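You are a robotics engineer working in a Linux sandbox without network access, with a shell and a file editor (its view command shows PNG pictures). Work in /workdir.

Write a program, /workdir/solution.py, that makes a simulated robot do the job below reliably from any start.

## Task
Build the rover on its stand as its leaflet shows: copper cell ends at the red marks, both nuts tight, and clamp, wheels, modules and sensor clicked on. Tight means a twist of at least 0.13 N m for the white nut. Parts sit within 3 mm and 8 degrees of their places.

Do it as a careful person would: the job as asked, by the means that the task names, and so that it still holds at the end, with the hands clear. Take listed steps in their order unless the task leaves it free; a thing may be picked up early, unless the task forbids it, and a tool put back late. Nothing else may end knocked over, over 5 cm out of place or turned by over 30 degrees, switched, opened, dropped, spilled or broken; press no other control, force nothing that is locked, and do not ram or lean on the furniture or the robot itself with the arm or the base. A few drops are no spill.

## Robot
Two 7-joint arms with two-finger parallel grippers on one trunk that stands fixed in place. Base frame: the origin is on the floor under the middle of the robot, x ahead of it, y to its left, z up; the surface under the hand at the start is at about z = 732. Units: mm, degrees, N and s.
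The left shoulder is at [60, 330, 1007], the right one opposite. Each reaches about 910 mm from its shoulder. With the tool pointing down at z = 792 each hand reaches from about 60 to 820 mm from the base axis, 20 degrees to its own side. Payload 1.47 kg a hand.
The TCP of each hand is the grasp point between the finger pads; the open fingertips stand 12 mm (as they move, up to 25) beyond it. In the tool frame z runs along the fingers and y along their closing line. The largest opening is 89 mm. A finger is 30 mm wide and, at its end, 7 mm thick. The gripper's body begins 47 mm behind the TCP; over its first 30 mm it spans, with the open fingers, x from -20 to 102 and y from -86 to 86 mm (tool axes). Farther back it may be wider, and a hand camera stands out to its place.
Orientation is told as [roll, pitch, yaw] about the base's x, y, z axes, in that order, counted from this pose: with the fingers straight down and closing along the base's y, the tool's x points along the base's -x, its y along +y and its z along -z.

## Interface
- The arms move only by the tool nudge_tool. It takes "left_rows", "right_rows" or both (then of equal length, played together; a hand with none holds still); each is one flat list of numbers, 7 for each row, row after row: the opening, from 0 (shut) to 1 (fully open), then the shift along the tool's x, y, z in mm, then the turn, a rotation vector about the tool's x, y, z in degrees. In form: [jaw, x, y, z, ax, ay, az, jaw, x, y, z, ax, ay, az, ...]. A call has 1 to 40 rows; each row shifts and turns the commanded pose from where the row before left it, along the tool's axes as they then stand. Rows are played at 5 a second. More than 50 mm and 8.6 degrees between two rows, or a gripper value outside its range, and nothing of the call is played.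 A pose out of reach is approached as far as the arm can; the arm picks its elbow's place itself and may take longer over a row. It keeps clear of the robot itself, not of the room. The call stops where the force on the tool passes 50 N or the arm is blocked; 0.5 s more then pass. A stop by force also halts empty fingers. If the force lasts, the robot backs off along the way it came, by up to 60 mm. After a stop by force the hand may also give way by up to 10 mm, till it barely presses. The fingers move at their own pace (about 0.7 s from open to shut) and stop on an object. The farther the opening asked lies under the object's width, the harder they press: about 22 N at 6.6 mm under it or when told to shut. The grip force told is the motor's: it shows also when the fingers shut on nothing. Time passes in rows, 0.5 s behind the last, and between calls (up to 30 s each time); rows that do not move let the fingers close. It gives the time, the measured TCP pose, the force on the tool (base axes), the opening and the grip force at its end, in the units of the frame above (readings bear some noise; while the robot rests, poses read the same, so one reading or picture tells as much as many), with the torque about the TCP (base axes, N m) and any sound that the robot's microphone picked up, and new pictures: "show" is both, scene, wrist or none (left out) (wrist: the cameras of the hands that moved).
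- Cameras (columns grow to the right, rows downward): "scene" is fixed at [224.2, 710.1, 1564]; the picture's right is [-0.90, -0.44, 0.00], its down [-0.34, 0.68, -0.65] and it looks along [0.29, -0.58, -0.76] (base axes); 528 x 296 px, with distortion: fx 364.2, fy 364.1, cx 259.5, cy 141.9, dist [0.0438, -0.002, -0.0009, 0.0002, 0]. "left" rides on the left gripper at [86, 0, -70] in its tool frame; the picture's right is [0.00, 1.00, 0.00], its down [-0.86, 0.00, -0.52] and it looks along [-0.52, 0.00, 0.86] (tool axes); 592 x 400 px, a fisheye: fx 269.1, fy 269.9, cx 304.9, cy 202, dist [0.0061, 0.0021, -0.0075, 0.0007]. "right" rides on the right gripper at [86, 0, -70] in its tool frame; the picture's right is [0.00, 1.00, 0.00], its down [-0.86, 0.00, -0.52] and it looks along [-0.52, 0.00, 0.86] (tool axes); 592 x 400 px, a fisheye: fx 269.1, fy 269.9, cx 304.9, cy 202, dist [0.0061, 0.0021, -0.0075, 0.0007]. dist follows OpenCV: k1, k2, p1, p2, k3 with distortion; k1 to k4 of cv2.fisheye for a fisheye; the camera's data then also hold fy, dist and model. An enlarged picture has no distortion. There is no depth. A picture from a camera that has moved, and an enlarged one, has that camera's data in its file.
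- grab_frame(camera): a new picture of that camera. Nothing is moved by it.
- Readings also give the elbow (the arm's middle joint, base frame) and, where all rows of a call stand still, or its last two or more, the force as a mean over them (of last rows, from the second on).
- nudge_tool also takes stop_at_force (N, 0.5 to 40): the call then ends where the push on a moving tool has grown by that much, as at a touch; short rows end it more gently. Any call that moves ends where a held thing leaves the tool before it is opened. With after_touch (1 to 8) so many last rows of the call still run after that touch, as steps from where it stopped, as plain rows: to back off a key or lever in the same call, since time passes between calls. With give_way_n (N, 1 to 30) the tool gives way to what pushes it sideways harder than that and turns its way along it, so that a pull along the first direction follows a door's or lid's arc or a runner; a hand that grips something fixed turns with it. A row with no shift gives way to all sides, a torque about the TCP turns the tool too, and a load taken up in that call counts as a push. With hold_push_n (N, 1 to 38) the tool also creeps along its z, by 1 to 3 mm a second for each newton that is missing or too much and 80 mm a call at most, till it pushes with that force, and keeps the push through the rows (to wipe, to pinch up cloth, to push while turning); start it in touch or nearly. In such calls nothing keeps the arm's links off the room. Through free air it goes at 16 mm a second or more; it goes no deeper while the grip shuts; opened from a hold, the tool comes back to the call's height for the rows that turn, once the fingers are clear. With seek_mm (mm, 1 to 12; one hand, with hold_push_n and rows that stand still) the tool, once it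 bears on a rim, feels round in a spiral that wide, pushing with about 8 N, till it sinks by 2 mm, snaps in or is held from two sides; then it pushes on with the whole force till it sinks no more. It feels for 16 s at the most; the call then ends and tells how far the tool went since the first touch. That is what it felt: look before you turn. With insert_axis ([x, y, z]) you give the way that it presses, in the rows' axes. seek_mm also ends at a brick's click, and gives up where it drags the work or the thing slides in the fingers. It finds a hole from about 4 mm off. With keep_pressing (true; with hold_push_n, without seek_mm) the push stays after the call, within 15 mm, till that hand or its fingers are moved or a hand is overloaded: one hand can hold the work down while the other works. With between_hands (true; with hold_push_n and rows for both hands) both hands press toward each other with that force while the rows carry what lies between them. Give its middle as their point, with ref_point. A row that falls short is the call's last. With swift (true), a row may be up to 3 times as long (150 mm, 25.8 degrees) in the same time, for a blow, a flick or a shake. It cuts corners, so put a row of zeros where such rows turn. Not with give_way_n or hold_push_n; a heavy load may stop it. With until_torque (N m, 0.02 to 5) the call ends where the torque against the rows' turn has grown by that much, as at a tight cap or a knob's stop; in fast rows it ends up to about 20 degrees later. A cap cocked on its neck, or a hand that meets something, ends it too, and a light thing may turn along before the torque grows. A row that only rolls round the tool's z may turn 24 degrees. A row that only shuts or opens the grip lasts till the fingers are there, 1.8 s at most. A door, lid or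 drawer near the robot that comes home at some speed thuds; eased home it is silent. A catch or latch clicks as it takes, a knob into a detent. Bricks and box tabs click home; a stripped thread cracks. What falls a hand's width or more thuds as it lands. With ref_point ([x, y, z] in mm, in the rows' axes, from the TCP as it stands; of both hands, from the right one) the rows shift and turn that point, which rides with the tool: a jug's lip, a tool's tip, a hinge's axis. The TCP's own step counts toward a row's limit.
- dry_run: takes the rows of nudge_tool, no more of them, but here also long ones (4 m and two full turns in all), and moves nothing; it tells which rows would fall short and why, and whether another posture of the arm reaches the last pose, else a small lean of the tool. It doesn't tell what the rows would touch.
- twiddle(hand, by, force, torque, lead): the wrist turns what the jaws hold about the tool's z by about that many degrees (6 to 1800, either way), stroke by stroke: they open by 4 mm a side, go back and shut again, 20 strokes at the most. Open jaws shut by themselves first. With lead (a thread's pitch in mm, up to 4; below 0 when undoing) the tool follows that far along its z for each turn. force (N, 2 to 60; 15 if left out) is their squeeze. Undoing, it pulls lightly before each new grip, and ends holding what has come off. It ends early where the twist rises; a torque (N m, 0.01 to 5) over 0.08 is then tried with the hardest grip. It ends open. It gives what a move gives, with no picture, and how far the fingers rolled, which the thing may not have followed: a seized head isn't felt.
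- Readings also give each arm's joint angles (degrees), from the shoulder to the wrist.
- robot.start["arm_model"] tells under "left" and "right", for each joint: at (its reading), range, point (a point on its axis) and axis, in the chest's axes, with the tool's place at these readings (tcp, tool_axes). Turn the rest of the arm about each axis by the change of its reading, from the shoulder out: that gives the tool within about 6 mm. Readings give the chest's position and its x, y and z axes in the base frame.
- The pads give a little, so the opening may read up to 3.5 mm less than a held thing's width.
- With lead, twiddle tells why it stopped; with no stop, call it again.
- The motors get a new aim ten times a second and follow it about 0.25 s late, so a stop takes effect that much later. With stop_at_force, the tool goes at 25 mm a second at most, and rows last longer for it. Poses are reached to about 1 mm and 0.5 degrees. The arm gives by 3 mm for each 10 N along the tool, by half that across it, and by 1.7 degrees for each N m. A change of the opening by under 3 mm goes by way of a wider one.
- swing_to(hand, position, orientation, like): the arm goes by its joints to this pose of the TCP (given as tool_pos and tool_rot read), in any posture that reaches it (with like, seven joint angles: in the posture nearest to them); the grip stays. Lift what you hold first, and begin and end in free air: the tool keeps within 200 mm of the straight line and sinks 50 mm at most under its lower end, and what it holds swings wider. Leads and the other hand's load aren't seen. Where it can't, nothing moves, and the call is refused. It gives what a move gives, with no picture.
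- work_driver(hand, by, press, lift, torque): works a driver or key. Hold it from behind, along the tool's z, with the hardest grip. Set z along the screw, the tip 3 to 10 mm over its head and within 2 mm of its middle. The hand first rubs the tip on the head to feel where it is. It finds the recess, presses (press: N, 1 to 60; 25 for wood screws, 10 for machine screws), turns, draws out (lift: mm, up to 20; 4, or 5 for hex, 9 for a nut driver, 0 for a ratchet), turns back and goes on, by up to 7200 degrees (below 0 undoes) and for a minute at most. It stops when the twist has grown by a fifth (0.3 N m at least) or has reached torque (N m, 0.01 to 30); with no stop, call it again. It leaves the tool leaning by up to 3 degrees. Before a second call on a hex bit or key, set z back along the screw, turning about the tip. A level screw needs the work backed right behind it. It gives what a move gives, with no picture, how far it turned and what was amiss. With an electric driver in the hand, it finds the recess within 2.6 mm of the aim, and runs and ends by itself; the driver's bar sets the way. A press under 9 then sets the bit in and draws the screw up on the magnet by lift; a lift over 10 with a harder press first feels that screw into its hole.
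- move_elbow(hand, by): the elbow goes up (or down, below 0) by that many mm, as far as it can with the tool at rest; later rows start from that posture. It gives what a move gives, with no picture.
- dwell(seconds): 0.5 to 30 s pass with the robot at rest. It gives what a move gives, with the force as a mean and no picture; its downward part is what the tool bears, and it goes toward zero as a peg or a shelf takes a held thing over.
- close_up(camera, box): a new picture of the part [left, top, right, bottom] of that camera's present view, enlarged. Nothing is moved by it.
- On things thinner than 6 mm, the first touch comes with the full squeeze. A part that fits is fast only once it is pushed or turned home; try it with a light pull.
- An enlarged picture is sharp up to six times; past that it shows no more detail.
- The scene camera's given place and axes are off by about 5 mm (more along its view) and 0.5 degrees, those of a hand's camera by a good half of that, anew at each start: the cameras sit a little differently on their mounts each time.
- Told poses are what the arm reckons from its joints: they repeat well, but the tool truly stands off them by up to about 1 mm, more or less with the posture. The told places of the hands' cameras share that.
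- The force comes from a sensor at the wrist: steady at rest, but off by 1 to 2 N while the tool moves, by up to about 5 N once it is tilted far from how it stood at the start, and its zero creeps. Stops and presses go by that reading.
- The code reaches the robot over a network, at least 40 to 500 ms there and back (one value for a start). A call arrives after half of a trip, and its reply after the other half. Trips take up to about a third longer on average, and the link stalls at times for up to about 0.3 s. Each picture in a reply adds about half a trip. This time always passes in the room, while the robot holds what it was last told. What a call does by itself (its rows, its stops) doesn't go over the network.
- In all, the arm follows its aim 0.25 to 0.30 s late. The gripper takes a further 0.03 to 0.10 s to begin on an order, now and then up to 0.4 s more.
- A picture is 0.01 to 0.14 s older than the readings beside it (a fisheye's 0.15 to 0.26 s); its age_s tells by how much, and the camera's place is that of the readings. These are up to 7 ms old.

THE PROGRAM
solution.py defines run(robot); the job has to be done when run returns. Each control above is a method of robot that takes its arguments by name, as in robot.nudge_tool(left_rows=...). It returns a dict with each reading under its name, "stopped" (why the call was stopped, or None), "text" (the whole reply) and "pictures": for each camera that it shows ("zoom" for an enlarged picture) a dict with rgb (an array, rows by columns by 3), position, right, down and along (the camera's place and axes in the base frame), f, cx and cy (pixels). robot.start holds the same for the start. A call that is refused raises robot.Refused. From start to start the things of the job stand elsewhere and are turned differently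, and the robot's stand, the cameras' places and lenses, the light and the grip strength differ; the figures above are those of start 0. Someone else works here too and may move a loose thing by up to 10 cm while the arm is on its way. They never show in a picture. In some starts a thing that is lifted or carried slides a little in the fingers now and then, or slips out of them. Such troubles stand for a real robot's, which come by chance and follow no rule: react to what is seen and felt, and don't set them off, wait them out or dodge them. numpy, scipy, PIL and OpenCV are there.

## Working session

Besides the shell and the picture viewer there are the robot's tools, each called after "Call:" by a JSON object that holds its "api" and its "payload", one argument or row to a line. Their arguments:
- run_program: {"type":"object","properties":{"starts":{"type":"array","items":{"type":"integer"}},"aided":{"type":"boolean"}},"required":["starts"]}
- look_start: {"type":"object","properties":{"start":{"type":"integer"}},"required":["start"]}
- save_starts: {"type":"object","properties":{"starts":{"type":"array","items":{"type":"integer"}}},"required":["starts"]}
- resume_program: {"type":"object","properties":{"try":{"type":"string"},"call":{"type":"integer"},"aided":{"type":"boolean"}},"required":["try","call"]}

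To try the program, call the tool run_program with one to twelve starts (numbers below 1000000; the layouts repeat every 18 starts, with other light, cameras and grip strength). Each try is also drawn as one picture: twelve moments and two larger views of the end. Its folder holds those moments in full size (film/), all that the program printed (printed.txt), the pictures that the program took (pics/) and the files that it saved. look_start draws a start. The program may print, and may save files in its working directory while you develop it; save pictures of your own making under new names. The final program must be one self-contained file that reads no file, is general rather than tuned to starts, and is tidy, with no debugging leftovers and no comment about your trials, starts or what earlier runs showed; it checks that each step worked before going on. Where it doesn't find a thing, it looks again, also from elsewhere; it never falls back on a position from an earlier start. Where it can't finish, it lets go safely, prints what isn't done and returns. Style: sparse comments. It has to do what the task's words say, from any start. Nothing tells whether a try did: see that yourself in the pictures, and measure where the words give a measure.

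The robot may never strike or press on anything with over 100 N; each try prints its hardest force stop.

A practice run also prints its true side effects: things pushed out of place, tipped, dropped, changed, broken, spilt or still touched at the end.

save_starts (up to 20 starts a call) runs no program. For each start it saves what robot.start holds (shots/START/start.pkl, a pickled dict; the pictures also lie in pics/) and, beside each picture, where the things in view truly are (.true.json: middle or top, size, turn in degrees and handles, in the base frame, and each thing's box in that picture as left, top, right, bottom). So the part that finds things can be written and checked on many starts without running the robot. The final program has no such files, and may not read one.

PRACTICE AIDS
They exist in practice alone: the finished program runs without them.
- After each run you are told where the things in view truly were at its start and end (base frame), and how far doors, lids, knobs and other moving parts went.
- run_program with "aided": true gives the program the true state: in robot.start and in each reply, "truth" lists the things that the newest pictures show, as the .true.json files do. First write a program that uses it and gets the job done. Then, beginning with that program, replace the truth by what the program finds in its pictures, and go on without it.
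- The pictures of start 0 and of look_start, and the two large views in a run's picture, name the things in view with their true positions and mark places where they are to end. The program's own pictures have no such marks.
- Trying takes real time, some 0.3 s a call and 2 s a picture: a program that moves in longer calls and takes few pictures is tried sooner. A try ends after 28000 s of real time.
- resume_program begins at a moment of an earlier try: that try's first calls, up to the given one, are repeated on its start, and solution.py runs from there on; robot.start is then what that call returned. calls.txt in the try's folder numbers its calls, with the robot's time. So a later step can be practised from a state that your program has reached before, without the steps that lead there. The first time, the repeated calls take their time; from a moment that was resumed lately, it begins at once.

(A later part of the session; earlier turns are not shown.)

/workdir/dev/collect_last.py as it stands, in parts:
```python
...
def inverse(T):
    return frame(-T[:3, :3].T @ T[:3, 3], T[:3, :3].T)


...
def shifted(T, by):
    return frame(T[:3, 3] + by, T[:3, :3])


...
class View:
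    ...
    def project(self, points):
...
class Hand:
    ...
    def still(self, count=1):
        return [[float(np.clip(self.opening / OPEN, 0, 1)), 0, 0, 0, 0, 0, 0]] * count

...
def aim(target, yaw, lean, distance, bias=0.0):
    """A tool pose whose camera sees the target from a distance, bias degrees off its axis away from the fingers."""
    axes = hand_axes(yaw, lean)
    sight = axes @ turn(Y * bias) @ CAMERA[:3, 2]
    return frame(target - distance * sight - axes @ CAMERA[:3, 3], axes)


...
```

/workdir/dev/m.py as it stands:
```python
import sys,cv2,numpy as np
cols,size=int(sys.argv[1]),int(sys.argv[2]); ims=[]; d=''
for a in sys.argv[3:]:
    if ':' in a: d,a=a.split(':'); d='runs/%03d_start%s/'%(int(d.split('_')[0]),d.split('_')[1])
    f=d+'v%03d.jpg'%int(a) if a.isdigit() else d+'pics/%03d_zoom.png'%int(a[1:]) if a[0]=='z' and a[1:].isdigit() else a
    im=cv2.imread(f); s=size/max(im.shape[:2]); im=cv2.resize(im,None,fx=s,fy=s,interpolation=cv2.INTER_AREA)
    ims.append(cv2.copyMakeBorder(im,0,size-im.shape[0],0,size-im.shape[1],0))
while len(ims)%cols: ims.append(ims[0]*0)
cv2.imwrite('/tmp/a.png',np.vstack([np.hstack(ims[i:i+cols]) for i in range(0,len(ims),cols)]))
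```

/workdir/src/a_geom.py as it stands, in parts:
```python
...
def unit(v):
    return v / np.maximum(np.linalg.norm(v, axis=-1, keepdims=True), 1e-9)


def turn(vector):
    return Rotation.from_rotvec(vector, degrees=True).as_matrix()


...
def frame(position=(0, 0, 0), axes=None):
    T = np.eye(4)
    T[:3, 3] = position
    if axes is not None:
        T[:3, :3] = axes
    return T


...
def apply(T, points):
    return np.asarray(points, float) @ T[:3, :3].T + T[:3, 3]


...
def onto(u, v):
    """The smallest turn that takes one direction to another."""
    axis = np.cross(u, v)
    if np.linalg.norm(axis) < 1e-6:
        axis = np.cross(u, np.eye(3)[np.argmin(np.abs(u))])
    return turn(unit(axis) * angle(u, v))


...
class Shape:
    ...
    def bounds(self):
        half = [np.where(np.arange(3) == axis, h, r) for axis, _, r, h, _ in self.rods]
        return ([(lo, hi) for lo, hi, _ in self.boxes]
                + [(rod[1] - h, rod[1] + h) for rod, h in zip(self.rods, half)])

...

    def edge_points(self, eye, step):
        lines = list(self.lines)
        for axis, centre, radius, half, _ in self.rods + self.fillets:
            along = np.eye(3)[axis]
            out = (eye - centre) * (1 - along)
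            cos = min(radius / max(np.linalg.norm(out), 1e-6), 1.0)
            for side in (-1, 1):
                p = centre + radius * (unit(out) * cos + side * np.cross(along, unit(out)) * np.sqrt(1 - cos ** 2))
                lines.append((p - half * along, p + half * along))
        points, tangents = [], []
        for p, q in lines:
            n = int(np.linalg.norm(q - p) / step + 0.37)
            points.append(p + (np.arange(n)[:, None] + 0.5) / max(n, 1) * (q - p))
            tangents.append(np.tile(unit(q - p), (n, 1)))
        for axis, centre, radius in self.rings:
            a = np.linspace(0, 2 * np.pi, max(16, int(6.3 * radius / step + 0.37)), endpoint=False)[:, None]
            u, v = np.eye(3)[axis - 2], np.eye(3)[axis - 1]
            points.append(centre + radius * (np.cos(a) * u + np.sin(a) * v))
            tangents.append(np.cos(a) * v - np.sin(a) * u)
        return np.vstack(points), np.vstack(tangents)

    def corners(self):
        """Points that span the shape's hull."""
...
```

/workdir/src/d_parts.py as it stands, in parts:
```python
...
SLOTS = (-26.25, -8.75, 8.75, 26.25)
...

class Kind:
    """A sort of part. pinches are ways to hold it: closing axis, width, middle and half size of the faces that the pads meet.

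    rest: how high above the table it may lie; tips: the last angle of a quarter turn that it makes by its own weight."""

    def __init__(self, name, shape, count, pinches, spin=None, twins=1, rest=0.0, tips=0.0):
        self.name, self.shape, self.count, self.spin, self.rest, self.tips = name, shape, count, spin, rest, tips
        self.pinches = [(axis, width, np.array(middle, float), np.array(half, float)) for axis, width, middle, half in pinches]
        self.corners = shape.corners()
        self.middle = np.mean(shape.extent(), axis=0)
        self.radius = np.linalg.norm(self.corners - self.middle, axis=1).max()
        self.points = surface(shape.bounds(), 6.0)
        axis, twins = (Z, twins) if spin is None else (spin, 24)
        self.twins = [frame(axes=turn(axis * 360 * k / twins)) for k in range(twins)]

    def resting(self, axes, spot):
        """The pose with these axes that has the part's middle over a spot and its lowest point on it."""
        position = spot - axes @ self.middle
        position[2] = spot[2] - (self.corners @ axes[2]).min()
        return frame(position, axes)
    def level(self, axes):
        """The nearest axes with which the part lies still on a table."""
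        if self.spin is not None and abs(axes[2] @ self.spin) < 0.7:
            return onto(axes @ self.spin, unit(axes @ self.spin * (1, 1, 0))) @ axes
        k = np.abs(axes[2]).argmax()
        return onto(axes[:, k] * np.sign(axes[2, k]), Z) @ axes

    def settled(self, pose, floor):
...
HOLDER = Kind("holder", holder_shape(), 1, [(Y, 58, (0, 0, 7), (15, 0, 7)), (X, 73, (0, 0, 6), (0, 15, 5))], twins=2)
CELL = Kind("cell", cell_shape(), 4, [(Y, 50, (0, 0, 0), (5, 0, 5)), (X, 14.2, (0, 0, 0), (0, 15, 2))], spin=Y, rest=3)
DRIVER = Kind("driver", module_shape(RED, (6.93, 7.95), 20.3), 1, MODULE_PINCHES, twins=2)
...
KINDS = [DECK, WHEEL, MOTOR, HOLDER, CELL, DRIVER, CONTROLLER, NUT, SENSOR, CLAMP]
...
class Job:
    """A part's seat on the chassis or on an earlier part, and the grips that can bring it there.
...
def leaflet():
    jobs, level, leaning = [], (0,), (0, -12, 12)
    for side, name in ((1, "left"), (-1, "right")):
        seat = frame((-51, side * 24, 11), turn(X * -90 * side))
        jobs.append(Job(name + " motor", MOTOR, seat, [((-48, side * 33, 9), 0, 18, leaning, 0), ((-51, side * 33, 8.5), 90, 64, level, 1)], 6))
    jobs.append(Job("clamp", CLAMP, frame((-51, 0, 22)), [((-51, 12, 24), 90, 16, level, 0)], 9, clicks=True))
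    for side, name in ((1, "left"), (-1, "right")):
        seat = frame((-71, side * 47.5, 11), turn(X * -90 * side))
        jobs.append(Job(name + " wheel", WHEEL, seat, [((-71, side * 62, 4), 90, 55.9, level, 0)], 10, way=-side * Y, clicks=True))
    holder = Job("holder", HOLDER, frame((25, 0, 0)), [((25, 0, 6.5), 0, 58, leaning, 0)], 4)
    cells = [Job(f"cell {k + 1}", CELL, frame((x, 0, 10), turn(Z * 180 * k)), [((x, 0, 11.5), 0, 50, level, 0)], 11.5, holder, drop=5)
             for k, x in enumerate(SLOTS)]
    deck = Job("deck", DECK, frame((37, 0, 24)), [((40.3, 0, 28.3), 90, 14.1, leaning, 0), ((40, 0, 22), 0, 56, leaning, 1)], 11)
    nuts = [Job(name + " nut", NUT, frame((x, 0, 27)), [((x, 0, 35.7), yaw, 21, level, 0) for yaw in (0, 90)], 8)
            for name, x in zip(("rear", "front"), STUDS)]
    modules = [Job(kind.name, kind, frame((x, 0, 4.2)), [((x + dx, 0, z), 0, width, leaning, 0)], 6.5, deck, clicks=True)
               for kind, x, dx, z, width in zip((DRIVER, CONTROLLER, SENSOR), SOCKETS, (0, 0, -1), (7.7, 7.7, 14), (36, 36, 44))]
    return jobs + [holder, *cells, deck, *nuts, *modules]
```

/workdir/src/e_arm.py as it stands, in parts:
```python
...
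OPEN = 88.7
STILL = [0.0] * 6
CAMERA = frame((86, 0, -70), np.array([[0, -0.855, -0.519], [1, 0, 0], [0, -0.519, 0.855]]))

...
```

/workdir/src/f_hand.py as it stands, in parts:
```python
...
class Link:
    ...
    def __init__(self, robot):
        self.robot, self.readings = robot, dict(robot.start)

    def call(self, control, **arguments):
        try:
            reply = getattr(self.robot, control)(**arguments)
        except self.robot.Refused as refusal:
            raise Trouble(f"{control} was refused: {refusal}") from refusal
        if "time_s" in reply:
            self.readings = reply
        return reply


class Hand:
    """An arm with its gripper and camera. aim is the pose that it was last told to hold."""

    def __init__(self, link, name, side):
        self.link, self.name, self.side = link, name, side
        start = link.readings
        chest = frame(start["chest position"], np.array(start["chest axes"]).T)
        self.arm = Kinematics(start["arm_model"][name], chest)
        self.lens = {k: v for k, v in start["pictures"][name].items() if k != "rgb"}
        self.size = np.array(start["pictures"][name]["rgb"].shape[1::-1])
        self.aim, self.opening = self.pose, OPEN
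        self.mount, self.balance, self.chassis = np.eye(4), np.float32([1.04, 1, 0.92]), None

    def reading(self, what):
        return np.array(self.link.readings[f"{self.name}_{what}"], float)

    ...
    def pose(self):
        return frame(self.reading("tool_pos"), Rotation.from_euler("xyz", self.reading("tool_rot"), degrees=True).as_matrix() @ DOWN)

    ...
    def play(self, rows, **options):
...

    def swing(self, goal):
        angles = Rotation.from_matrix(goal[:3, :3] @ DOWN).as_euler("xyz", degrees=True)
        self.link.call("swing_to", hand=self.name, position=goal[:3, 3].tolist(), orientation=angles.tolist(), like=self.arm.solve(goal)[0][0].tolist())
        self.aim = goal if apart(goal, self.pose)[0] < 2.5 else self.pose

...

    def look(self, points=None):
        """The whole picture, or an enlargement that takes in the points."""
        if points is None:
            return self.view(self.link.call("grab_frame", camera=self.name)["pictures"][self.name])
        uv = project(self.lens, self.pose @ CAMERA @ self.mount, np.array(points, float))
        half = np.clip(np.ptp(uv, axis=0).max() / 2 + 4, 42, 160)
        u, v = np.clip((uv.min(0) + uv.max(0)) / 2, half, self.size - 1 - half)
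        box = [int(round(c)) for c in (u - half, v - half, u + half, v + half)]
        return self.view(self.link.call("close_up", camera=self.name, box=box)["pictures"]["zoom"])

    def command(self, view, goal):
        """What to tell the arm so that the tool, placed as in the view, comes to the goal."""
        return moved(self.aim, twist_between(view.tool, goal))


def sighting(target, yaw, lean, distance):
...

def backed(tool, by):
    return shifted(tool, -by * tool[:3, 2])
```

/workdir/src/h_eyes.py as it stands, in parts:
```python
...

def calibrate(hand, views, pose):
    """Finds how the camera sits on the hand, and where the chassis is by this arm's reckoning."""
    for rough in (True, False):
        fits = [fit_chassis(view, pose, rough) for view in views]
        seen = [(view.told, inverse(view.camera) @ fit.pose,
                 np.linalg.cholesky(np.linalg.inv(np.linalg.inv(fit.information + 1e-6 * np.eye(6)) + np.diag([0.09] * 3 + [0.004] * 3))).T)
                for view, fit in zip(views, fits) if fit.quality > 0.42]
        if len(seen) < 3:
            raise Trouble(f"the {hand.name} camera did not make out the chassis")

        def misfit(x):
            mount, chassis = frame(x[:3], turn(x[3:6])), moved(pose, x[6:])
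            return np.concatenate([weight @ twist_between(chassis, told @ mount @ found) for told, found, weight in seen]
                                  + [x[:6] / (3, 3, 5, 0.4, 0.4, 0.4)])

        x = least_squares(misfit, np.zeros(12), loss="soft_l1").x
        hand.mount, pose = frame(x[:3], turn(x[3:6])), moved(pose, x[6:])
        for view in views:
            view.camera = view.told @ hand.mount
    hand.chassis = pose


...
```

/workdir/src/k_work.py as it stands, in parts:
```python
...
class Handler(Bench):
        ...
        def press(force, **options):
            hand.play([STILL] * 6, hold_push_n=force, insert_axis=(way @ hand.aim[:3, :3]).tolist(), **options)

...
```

```bash
cd /workdir; tail -n 30 dev/t16.py dev/t17.py dev/t18.py dev/t11.py | cut -c1-220
```

```text
==> dev/t16.py <==
exec(open('/workdir/dev/lib.py').read())
class Rb: pass
for s in (0,3,8,17,5):
    r=Rb(); r.start=L(f'shots/{s}/start.pkl'); b=Bench(r)
    for h in b.hands:
        D_=inverse(h.pose)@told_camera(r.start['pictures'][h.name]); print(s,h.name,D_[:3,3],turn_of(CAMERA[:3,:3].T@D_[:3,:3]))

==> dev/t17.py <==
exec(open('/workdir/dev/lib.py').read())
b,jobs=state('runs/010_start3/state_154.gz'); job=jobs[-1]
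for p in b.loose(): print(p.kind.name,p.middle,heading(p.pose[:3,0]).round())

==> dev/t18.py <==
exec(open('/workdir/dev/lib.py').read())
def spoked(pose,view):
    eye=apply(inverse(pose),view.eye); z=16*(eye[2]>8); a=np.radians(np.arange(0,360,3))
    ring=apply(pose,np.stack(np.broadcast_arrays(np.outer([9,11,13,15],np.cos(a)),np.outer([9,11,13,15],np.sin(a)),z),-1))
    l=view.sample(ring).mean(2); F=np.abs(np.fft.rfft(l/l.mean(),axis=1)).mean(0)/60
    return z,abs(unit(eye-(0,0,z))[2]).round(2),F[[6,12,18]].round(3),F[[5,7,11,13,17,19]].mean().round(3)
for n in (22,23,24,25,26,27,30,31,32,33,34,35):
    v,k,p,o=kept('runs/010_start8/v%03d.pkl'%n); f=fit_near(k,p,v,[]); f=fit_near(k,f.pose,v,[]); print(n,round(f.quality,2),spoked(f.pose,v),twist_between(inverse(v.tool)@p,inverse(v.tool)@f.pose))
im=draw(v,[],size=600); montage([im,draw(v,[(k.shape,f.pose)],size=600)],2)

==> dev/t11.py <==
exec(open('/workdir/dev/lib.py').read())
M=L('dev/mounts.pkl'); B=L('dev/balances.pkl')
class Rb: pass
def offline(s,cls):
    d=D(s); r=Rb(); r.start=L(f'shots/{s}/start.pkl'); b=cls(r)
    for h in b.hands: h.mount,h.chassis=M[s,h.name]; h.balance=B[s,h.name]
    b.hand=b.hands[0]; vs=[mkview(d[f'survey_{h}{k}'],M[s,h][0],B[s,h]) for h in ('left','right') for k in range(4)]
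    b.room=Room(Plan(vs,b.chassis[:3,3]-Z*26,(400,520),2.)); b.search(vs)
    for p in b.parts: b.room.forget(p.kind.shape,p.pose,p.kind.rest==0)
    return b,r
if __name__=='__main__':
  for s in map(int,sys.argv[1:]):
    b,r=offline(s,Bench)
    print('start',s,b.chassis[:3,3],len(b.parts)); t0=time.time(); out=[]
    for job in leaflet():
        part=min(b.loose(job.kind),key=lambda p:np.linalg.norm(p.middle-b.chassis[:3,3]))
        for k in range(4):
            g=Planner(b,part).route(job,part.pose,b.hands)
            if g is None: out.append(job.name+' NONE'); break
            b.hand=g.hand; lean=lambda T:np.degrees(np.arctan2(T[2,0],-T[2,2]))
            if g.goal is None: out.append('%s %s%.1f'%(job.name[:7],g.hand.name[0],g.cost)); break
            out.append('[%s %.1f %.0f>%.0f by %.0f]'%(g.hand.name[0],g.cost,lean(g.pose@g.grip),lean(g.goal@g.grip),np.linalg.norm(g.goal[:2,3]-g.pose[:2,3]))); part.pose=part.kind.settled(g.goal,b.room.floor)
        part.fitted=inverse(b.chassis)@b.seat_of(job); job.part=part
    print('  ','; '.join(out),'%.1fs'%(time.time()-t0))
```

```bash
cd /workdir; sed -e "s/'insert_axis': \[[^]]*\]//; s/[a-z]* joints allow a turn about the tool's z of: \[[^]]*\]//" runs/010_start17/log.txt | cut -c1-150 | grep -v "nudge {'stop_at_force': 5}.*gap [67]" | sed -n '6,50p'; python3 dev/m.py 3 420 10_17:5 10 25 10_8:16 21 25
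```

```text
  71.8 ===== holder #44 cpu 10
  80.8 inspect holder [346.9   26.81 739.54] up [0. 0. 1.] moved [11.8 89.5] [0.81, 0.81] v001
  80.8 PICK #46 holder left cost 0.1 w 58 open 71 lean 0 
  84.3 confirm [-0.07  0.08  0.13 -0.07 -0.16 -0.12] [0.77, 0.78, 0.76] v002
  90.5   picked gap 58.0 force 17.9
  97.0 held [ 0.68  0.16  0.02  0.46 -0.02 -0.04] [0.53, 0.53] v003
  97.0 base [-0.53 -0.19 -0.16 -0.   -0.    0.02] [0.67] v004
 102.1 lined [ 0.33  0.11 -0.14 -0.07 -0.04  0.03] 4 goal [500.33 -74.19 792.96]
 104.3    #59 nudge {'stop_at_force': 5} [500.2 -74.3 786.2] F [-0.6 -1.2  1.7] gap 58.0 | 
 107.1 attached 0.24038956241099796
 107.1 verify [-0.99 -0.85 -0.23  0.05 -0.24  0.02] [0.68] v005
 107.1 ===== cell 1 #62 cpu 11
 112.0 inspect cell [391.18 -56.64 744.24] up [0.   0.15 0.99] moved [2.3 8.8] [0.75, 0.8] v006
 112.0 PICK #64 cell left cost 0.5 w 50 open 63 lean 0 
 115.0 confirm [ 0.46  0.41 -1.03  0.36  0.    0.24] [0.8, 0.88, 0.79] v007
 121.3   picked gap 48.8 force 16.7
 126.8 held [-0.25 -0.53  0.58 -0.08  0.   -0.09] [0.86, 0.87] v008
 126.8 base [-1.74 -0.9  -0.38  0.    0.   -0.08] [0.51] v009
 131.9 lined [-0.27 -0.05  0.58  0.25  0.12  0.08] 4 goal [498.93 -47.75 805.78]
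 134.1    #77 nudge {'stop_at_force': 5} [499.  -47.3 796.4] F [-0.1  0.  -0.3] gap 48.8 | 
 136.9 attached 0.11467461901524073
 136.9 verify [-0.48 -1.01  0.84 -0.06  0.    0.27] [0.82] v010
 136.9 ===== cell 2 #80 cpu 12
 143.0 inspect cell [ 370.4  -192.96  745.14] up [-0.    0.01  1.  ] moved [3.4 6.1] [0.84, 0.84] v011
 143.0 PICK #82 cell left cost 0.9 w 50 open 63 lean 0 
 145.8 confirm [-0.3  -0.26 -0.62 -0.19 -0.    0.14] [0.84, 0.9, 0.83] v012
 151.9   picked gap 48.8 force 16.5
 158.6 held [-0.73  0.63  0.61  0.42  0.   -0.23] [0.8, 0.82] v013
 158.6 base [-1.1  -0.99 -0.18  0.    0.   -0.03] [0.57] v014
 163.6 lined [-0.61  0.96 -0.34 -0.05 -0.08  0.18] 4 goal [499.99 -65.54 806.16]
 166.0    #95 nudge {'stop_at_force': 5} [500.  -65.6 796.2] F [ 0.   0.1 -0.7] gap 48.8 | 
 168.8 attached -0.464694433996754
 168.8 verify [-0.91 -1.15  0.71  0.18 -0.01  0.37] [0.82] v015
 168.8 ===== cell 3 #98 cpu 14
 174.4 inspect cell [ 370.22 -153.08  744.36] up [0. 0. 1.] moved [6.5 8.4] [0.81, 0.81] v016
 174.4 PICK #100 cell left cost 3.6 w 14 open 27 lean 0 ('to', 0, array([360.,  70., 739.]))
 178.5 confirm [-0.22 -0.18 -0.54 -0.07 -0.    0.05] [0.81, 0.78, 0.78] v017
 182.1    #104 nudge {'stop_at_force': 5} [ 370.7 -152.7  764.2] F [-0.2  0.5 -0.2] gap 27.5 | 
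 184.6   picked gap 14.0 force 19.4
 188.5 held [ 0.12 -0.05 -0.14  0.    0.26  0.1 ] [0.71, 0.71] v018
 191.8    #110 nudge {'stop_at_force': 3} [360.5  70.5 759.5] F [ 0.2  0.  -0.1] gap 14.0 |  / stopped in row 6 (left hand): the force on the tool cha
 197.7 inspect cell [359.73  70.58 739.48] up [0. 0. 1.] moved [1.1 0.2] [0.81, 0.81] v019
 197.7 PICK #114 cell left cost 0.2 w 50 open 63 lean 0 
 205.5 confirm [-0.41 -0.37  0.04 -0.03 -0.   -0.01] [0.89, 0.81, 0.88] v020
 211.6   picked gap 48.8 force 16.6
```

View /tmp/a.png

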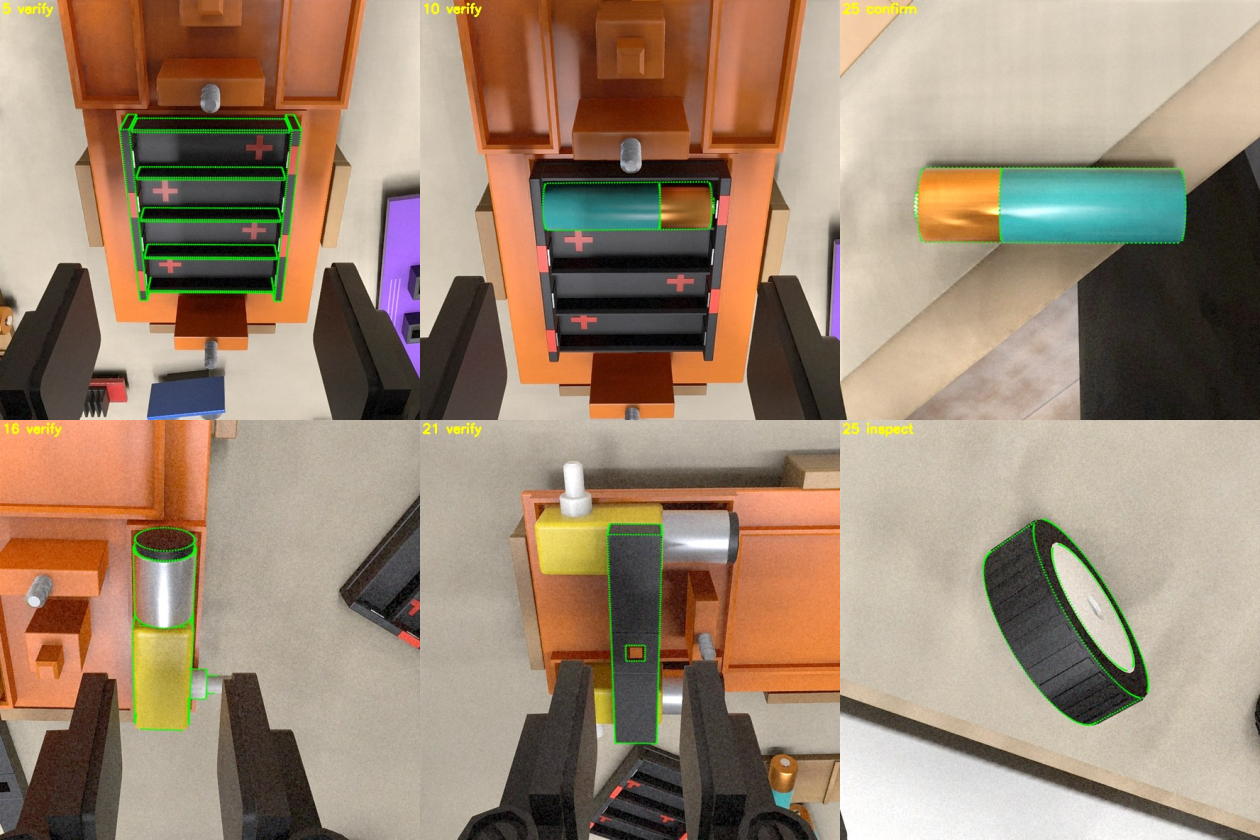

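```bash
cd /workdir; cp -r src /tmp/src_v1; mkdir -p old; cp -r src old/src_v1
python3 - <<'EOF'
import re
def sub(path, old, new, count=1):
    s=open(path).read()
    assert s.count(old)>=1, (path, old)
    open(path,'w').write(s.replace(old,new,count))

# ---- parts
sub('src/d_parts.py','''        self.twins = [frame(axes=turn(axis * 360 * k / twins)) for k in range(twins)]
''','''        self.twins = [frame(axes=turn(axis * 360 * k / twins)) for k in range(twins)]
        self.ups, self.faces = stable_ups(self.corners - shape.centroid()), []
        for up in self.ups:
            if all((apply(twin, up) @ axes[2]) < 0.985 for twin in self.twins for axes in self.faces):
                self.faces.append(onto(up, Z))
''')
sub('src/d_parts.py','''        if self.spin is not None and abs(axes[2] @ self.spin) < 0.7:
            return onto(axes @ self.spin, unit(axes @ self.spin * (1, 1, 0))) @ axes
        k = np.abs(axes[2]).argmax()
        return onto(axes[:, k] * np.sign(axes[2, k]), Z) @ axes
''','''        ups = self.ups
        if self.spin is not None:
            along = ups @ self.spin[:, None]
            ups = unit(along * self.spin + np.sqrt(1 - np.minimum(along ** 2, 1)) * unit(axes[2] * (1 - self.spin)))
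        return onto(axes @ ups[(ups @ axes[2]).argmax()], Z) @ axes
''')
sub('src/d_parts.py','''class Kind:''','''def stable_ups(corners):
    """The directions that can point up while a body with its weight at the origin lies still."""
    ups, a = [], np.radians(np.arange(0, 360, 15))
    for up in (Z, -Z, X, -X, Y, -Y, *-ConvexHull(corners).equations[:, :3]):
        foot = corners[corners @ up < (corners @ up).min() + 0.3] @ onto(up, Z).T
        if (foot[:, :2] @ [np.cos(a), np.sin(a)]).max(0).min() > -0.01 and all(up @ other < 0.985 for other in ups):
            ups.append(up)
    return np.array(ups)


class Kind:''')
sub('src/a_geom.py','''    def edge_points(self''','''    def centroid(self):
        lo, hi = np.array(self.bounds()).transpose(1, 0, 2)
        return np.average((lo + hi) / 2, axis=0, weights=(hi - lo).prod(1))

    def edge_points(self''')
EOF
python3 - <<'EOF'
exec(open('/workdir/dev/lib.py').read())
for k in KINDS: print(k.name,k.shape.centroid(),len(k.ups),[f[2] for f in k.faces])
EOF
```

```text
deck [1.44 0.   2.04] 6 [array([0., 0., 1.]), array([ 0.,  0., -1.]), array([1., 0., 0.]), array([-1.,  0.,  0.]), array([0., 1., 0.]), array([-0., -1.,  0.])]
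wheel [0. 0. 8.] 22 [array([0., 0., 1.]), array([ 0.,  0., -1.]), array([1., 0., 0.])]
motor [-1.4  0.   9.6] 8 [array([1., 0., 0.]), array([-1.,  0.,  0.]), array([0., 1., 0.]), array([-0., -1.,  0.]), array([ 0.01, -0.  ,  1.  ]), array([ 0.88,  0.  , -0.48]), array([-0.3 ,  0.12, -0.94]), array([-0.3 , -0.12, -0.94])]
holder [0.   0.   3.91] 6 [array([0., 0., 1.]), array([ 0.,  0., -1.]), array([1., 0., 0.]), array([0., 1., 0.])]
cell [ 0.   -0.57  0.  ] 28 [array([0., 0., 1.]), array([0., 1., 0.]), array([-0., -1.,  0.]), array([-0.04, -0.96, -0.27])]
driver [0.   0.   9.51] 8 [array([0., 0., 1.]), array([ 0.,  0., -1.]), array([-0.  ,  0.74, -0.67]), array([-0.98,  0.  , -0.22]), array([ 0.78, -0.  ,  0.63])]
controller [0.   0.   7.48] 10 [array([0., 0., 1.]), array([ 0.,  0., -1.]), array([1., 0., 0.]), array([0., 1., 0.]), array([-0.71,  0.  , -0.7 ]), array([ 0.78, -0.  ,  0.63])]
nut [0.   0.   8.08] 46 [array([0., 0., 1.]), array([ 0.,  0., -1.]), array([1., 0., 0.]), array([-0.68,  0.09,  0.73])]
sensor [-0.2   0.   15.15] 6 [array([0., 0., 1.]), array([1., 0., 0.]), array([-1.,  0.,  0.]), array([-0.16, -0.99, -0.  ]), array([-0.16,  0.99, -0.  ]), array([-0.23,  0.  , -0.97])]
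clamp [0.  0.  4.5] 6 [array([0., 0., 1.]), array([ 0.,  0., -1.]), array([1., 0., 0.]), array([0., 1., 0.])]
```

```bash
cd /workdir
cat > dev/ed.py <<'EOF'
def sub(path, old, new, count=1):
    path='/workdir/'+path
    s=open(path).read()
    assert s.count(old)>=1, (path, old)
    assert count!=1 or s.count(old)==1, ('ambiguous', path, old)
    open(path,'w').write(s.replace(old,new))
def between(path, start, end, new):
    """replace from start marker up to (not including) end marker; end None = end of file"""
    path='/workdir/'+path
    s=open(path).read(); i=s.index(start); j=len(s) if end is None else s.index(end,i+len(start))
    open(path,'w').write(s[:i]+new+s[j:])
EOF
python3 - <<'EOF'
exec(open('/workdir/dev/ed.py').read())
between('src/d_parts.py','def stable_ups','class Kind:','''def stable_ups(corners):
    """The directions that can point up while a body with its weight at the origin lies still."""
    ups, a = [], np.radians(np.arange(0, 360, 15))
    for up in (Z, -Z, X, -X, Y, -Y, *-ConvexHull(corners).equations[:, :3]):
        height = -(corners @ up).min()
        foot = corners[corners @ up < 0.7 - height] @ onto(up, Z).T
        if (foot[:, :2] @ [np.cos(a), np.sin(a)]).max(0).min() > 0.11 * height and all(up @ other < 0.985 for other in ups):
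            ups.append(up)
    return np.array(ups)


''')
sub('src/d_parts.py','''Y, 50, (0, 0, 0), (5, 0, 5)), (X, 14.2''','''Y, 50, (0, 0, 0), (5, 0, 5)), (X, 14.2''')
between('src/d_parts.py','    cells = [Job(','    deck = Job(','''    cells = [Job(f"cell {k + 1}", CELL, frame((x, 0, 10.4)), [((x, 0, 11.9), 0, 50, level, 0)], 11.2, holder, drop=3.7) for k, x in enumerate(SLOTS)]
''')
sub('src/e_arm.py','frame((86, 0, -70),','frame((86.4, 0, -69.5),')

# ---- hand
sub('src/f_hand.py','''        self.robot, self.readings = robot, dict(robot.start)
''','''        self.robot, self.readings, self.snaps = robot, dict(robot.start), 0
''')
sub('src/f_hand.py','''            self.readings = reply
        return reply''','''            self.readings = reply
        self.snaps += any("snap" in line or "click" in line for line in reply["text"].splitlines() if line.startswith("heard"))
        return reply''')
sub('src/f_hand.py','''    """An arm with its gripper and camera. aim is the pose that it was last told to hold."""''',
'''    """An arm with its gripper and camera. aim is the pose that it was last told to hold.

    bias takes the tool's readings to the frame in which the camera's place is told."""''')
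sub('src/f_hand.py','''        self.aim, self.opening = self.pose, OPEN
''','''        self.bias = np.zeros(3)
        self.aim, self.opening = self.pose, OPEN
''')
sub('src/f_hand.py','''frame(self.reading("tool_pos"), Rot''','''frame(self.reading("tool_pos") + self.bias, Rot''')
between('src/f_hand.py','    def look(self','    def command(','''    def look(self, points=None):
        """The whole picture, or an enlargement that takes in the points."""
        if points is None:
            view = self.view(self.link.call("grab_frame", camera=self.name)["pictures"][self.name])
        else:
            uv = project(self.lens, self.pose @ CAMERA @ self.mount, np.array(points, float))
            half = np.clip(np.ptp(uv, axis=0).max() / 2 + 4, 42, 160)
            u, v = np.clip((uv.min(0) + uv.max(0)) / 2, half, self.size - 1 - half)
            box = [int(round(c)) for c in (u - half, v - half, u + half, v + half)]
            view = self.view(self.link.call("close_up", camera=self.name, box=box)["pictures"]["zoom"])
        change = (view.tool - self.pose)[:3, 3]
        self.bias, self.aim = self.bias + change, shifted(self.aim, change)
        return view

''')
sub('src/f_hand.py','''    def swing(self, goal):''','''    def press(self, way, force, rows=(STILL,) * 3, **options):
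        return self.play(rows, hold_push_n=force, insert_axis=(way @ self.aim[:3, :3]).tolist(), **options)

    def swing(self, goal):''')
between('src/f_hand.py','\n\ndef backed(',None,'')

# ---- calibration with a felt height
sub('src/h_eyes.py','''def calibrate(hand, views, pose):
    """Finds how the camera sits on the hand, and where the chassis is by this arm's reckoning."""''','''def calibrate(hand, views, pose, felt):
    """Finds how the camera sits on the hand, and where the chassis is by this arm's reckoning. felt is a point on its top."""''')
sub('src/h_eyes.py','''+ [x[:6] / (3, 3, 5, 0.4, 0.4, 0.4)])''','''+ [x[:6] / (3, 3, 5, 0.4, 0.4, 0.4), apply(inverse(chassis), felt)[2:] / 0.15])''')
EOF
python3 - <<'EOF'
exec(open('/workdir/dev/lib.py').read())
for k in KINDS: print(k.name,len(k.ups),*[f[2] for f in k.faces])
EOF
grep -n "heard" -r runs/010_start3/calls.txt | head -3; head -5 runs/010_start3/calls.txt | cut -c1-200
```

```text
deck 2 [0. 0. 1.] [ 0.  0. -1.]
wheel 26 [0. 0. 1.] [ 0.  0. -1.] [-0.92  0.38 -0.  ]
motor 8 [0. 0. 1.] [1. 0. 0.] [-1.  0.  0.] [0. 1. 0.] [-0. -1.  0.] [ 0.88  0.   -0.48] [-0.3   0.12 -0.94] [-0.3  -0.12 -0.94]
holder 4 [0. 0. 1.] [ 0.  0. -1.] [0. 1. 0.]
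cell 21 [0. 0. 1.] [0. 1. 0.]
driver 8 [0. 0. 1.] [ 0.  0. -1.] [-0.    0.74 -0.67] [-0.98  0.   -0.22] [ 0.78 -0.    0.63]
controller 8 [0. 0. 1.] [ 0.  0. -1.] [1. 0. 0.] [-0.71  0.   -0.7 ] [ 0.78 -0.    0.63]
nut 46 [0. 0. 1.] [ 0.  0. -1.] [1. 0. 0.] [-0.68  0.09  0.73]
sensor 4 [0. 0. 1.] [1. 0. 0.] [-1.  0.  0.] [-0.23  0.   -0.97]
clamp 4 [0. 0. 1.] [ 0.  0. -1.] [1. 0. 0.]
1 2.5 s swing_to
2 5.1 s swing_to
3 9.0 s nudge_tool
4 9.1 s grab_frame
5 11.3 s nudge_tool
```

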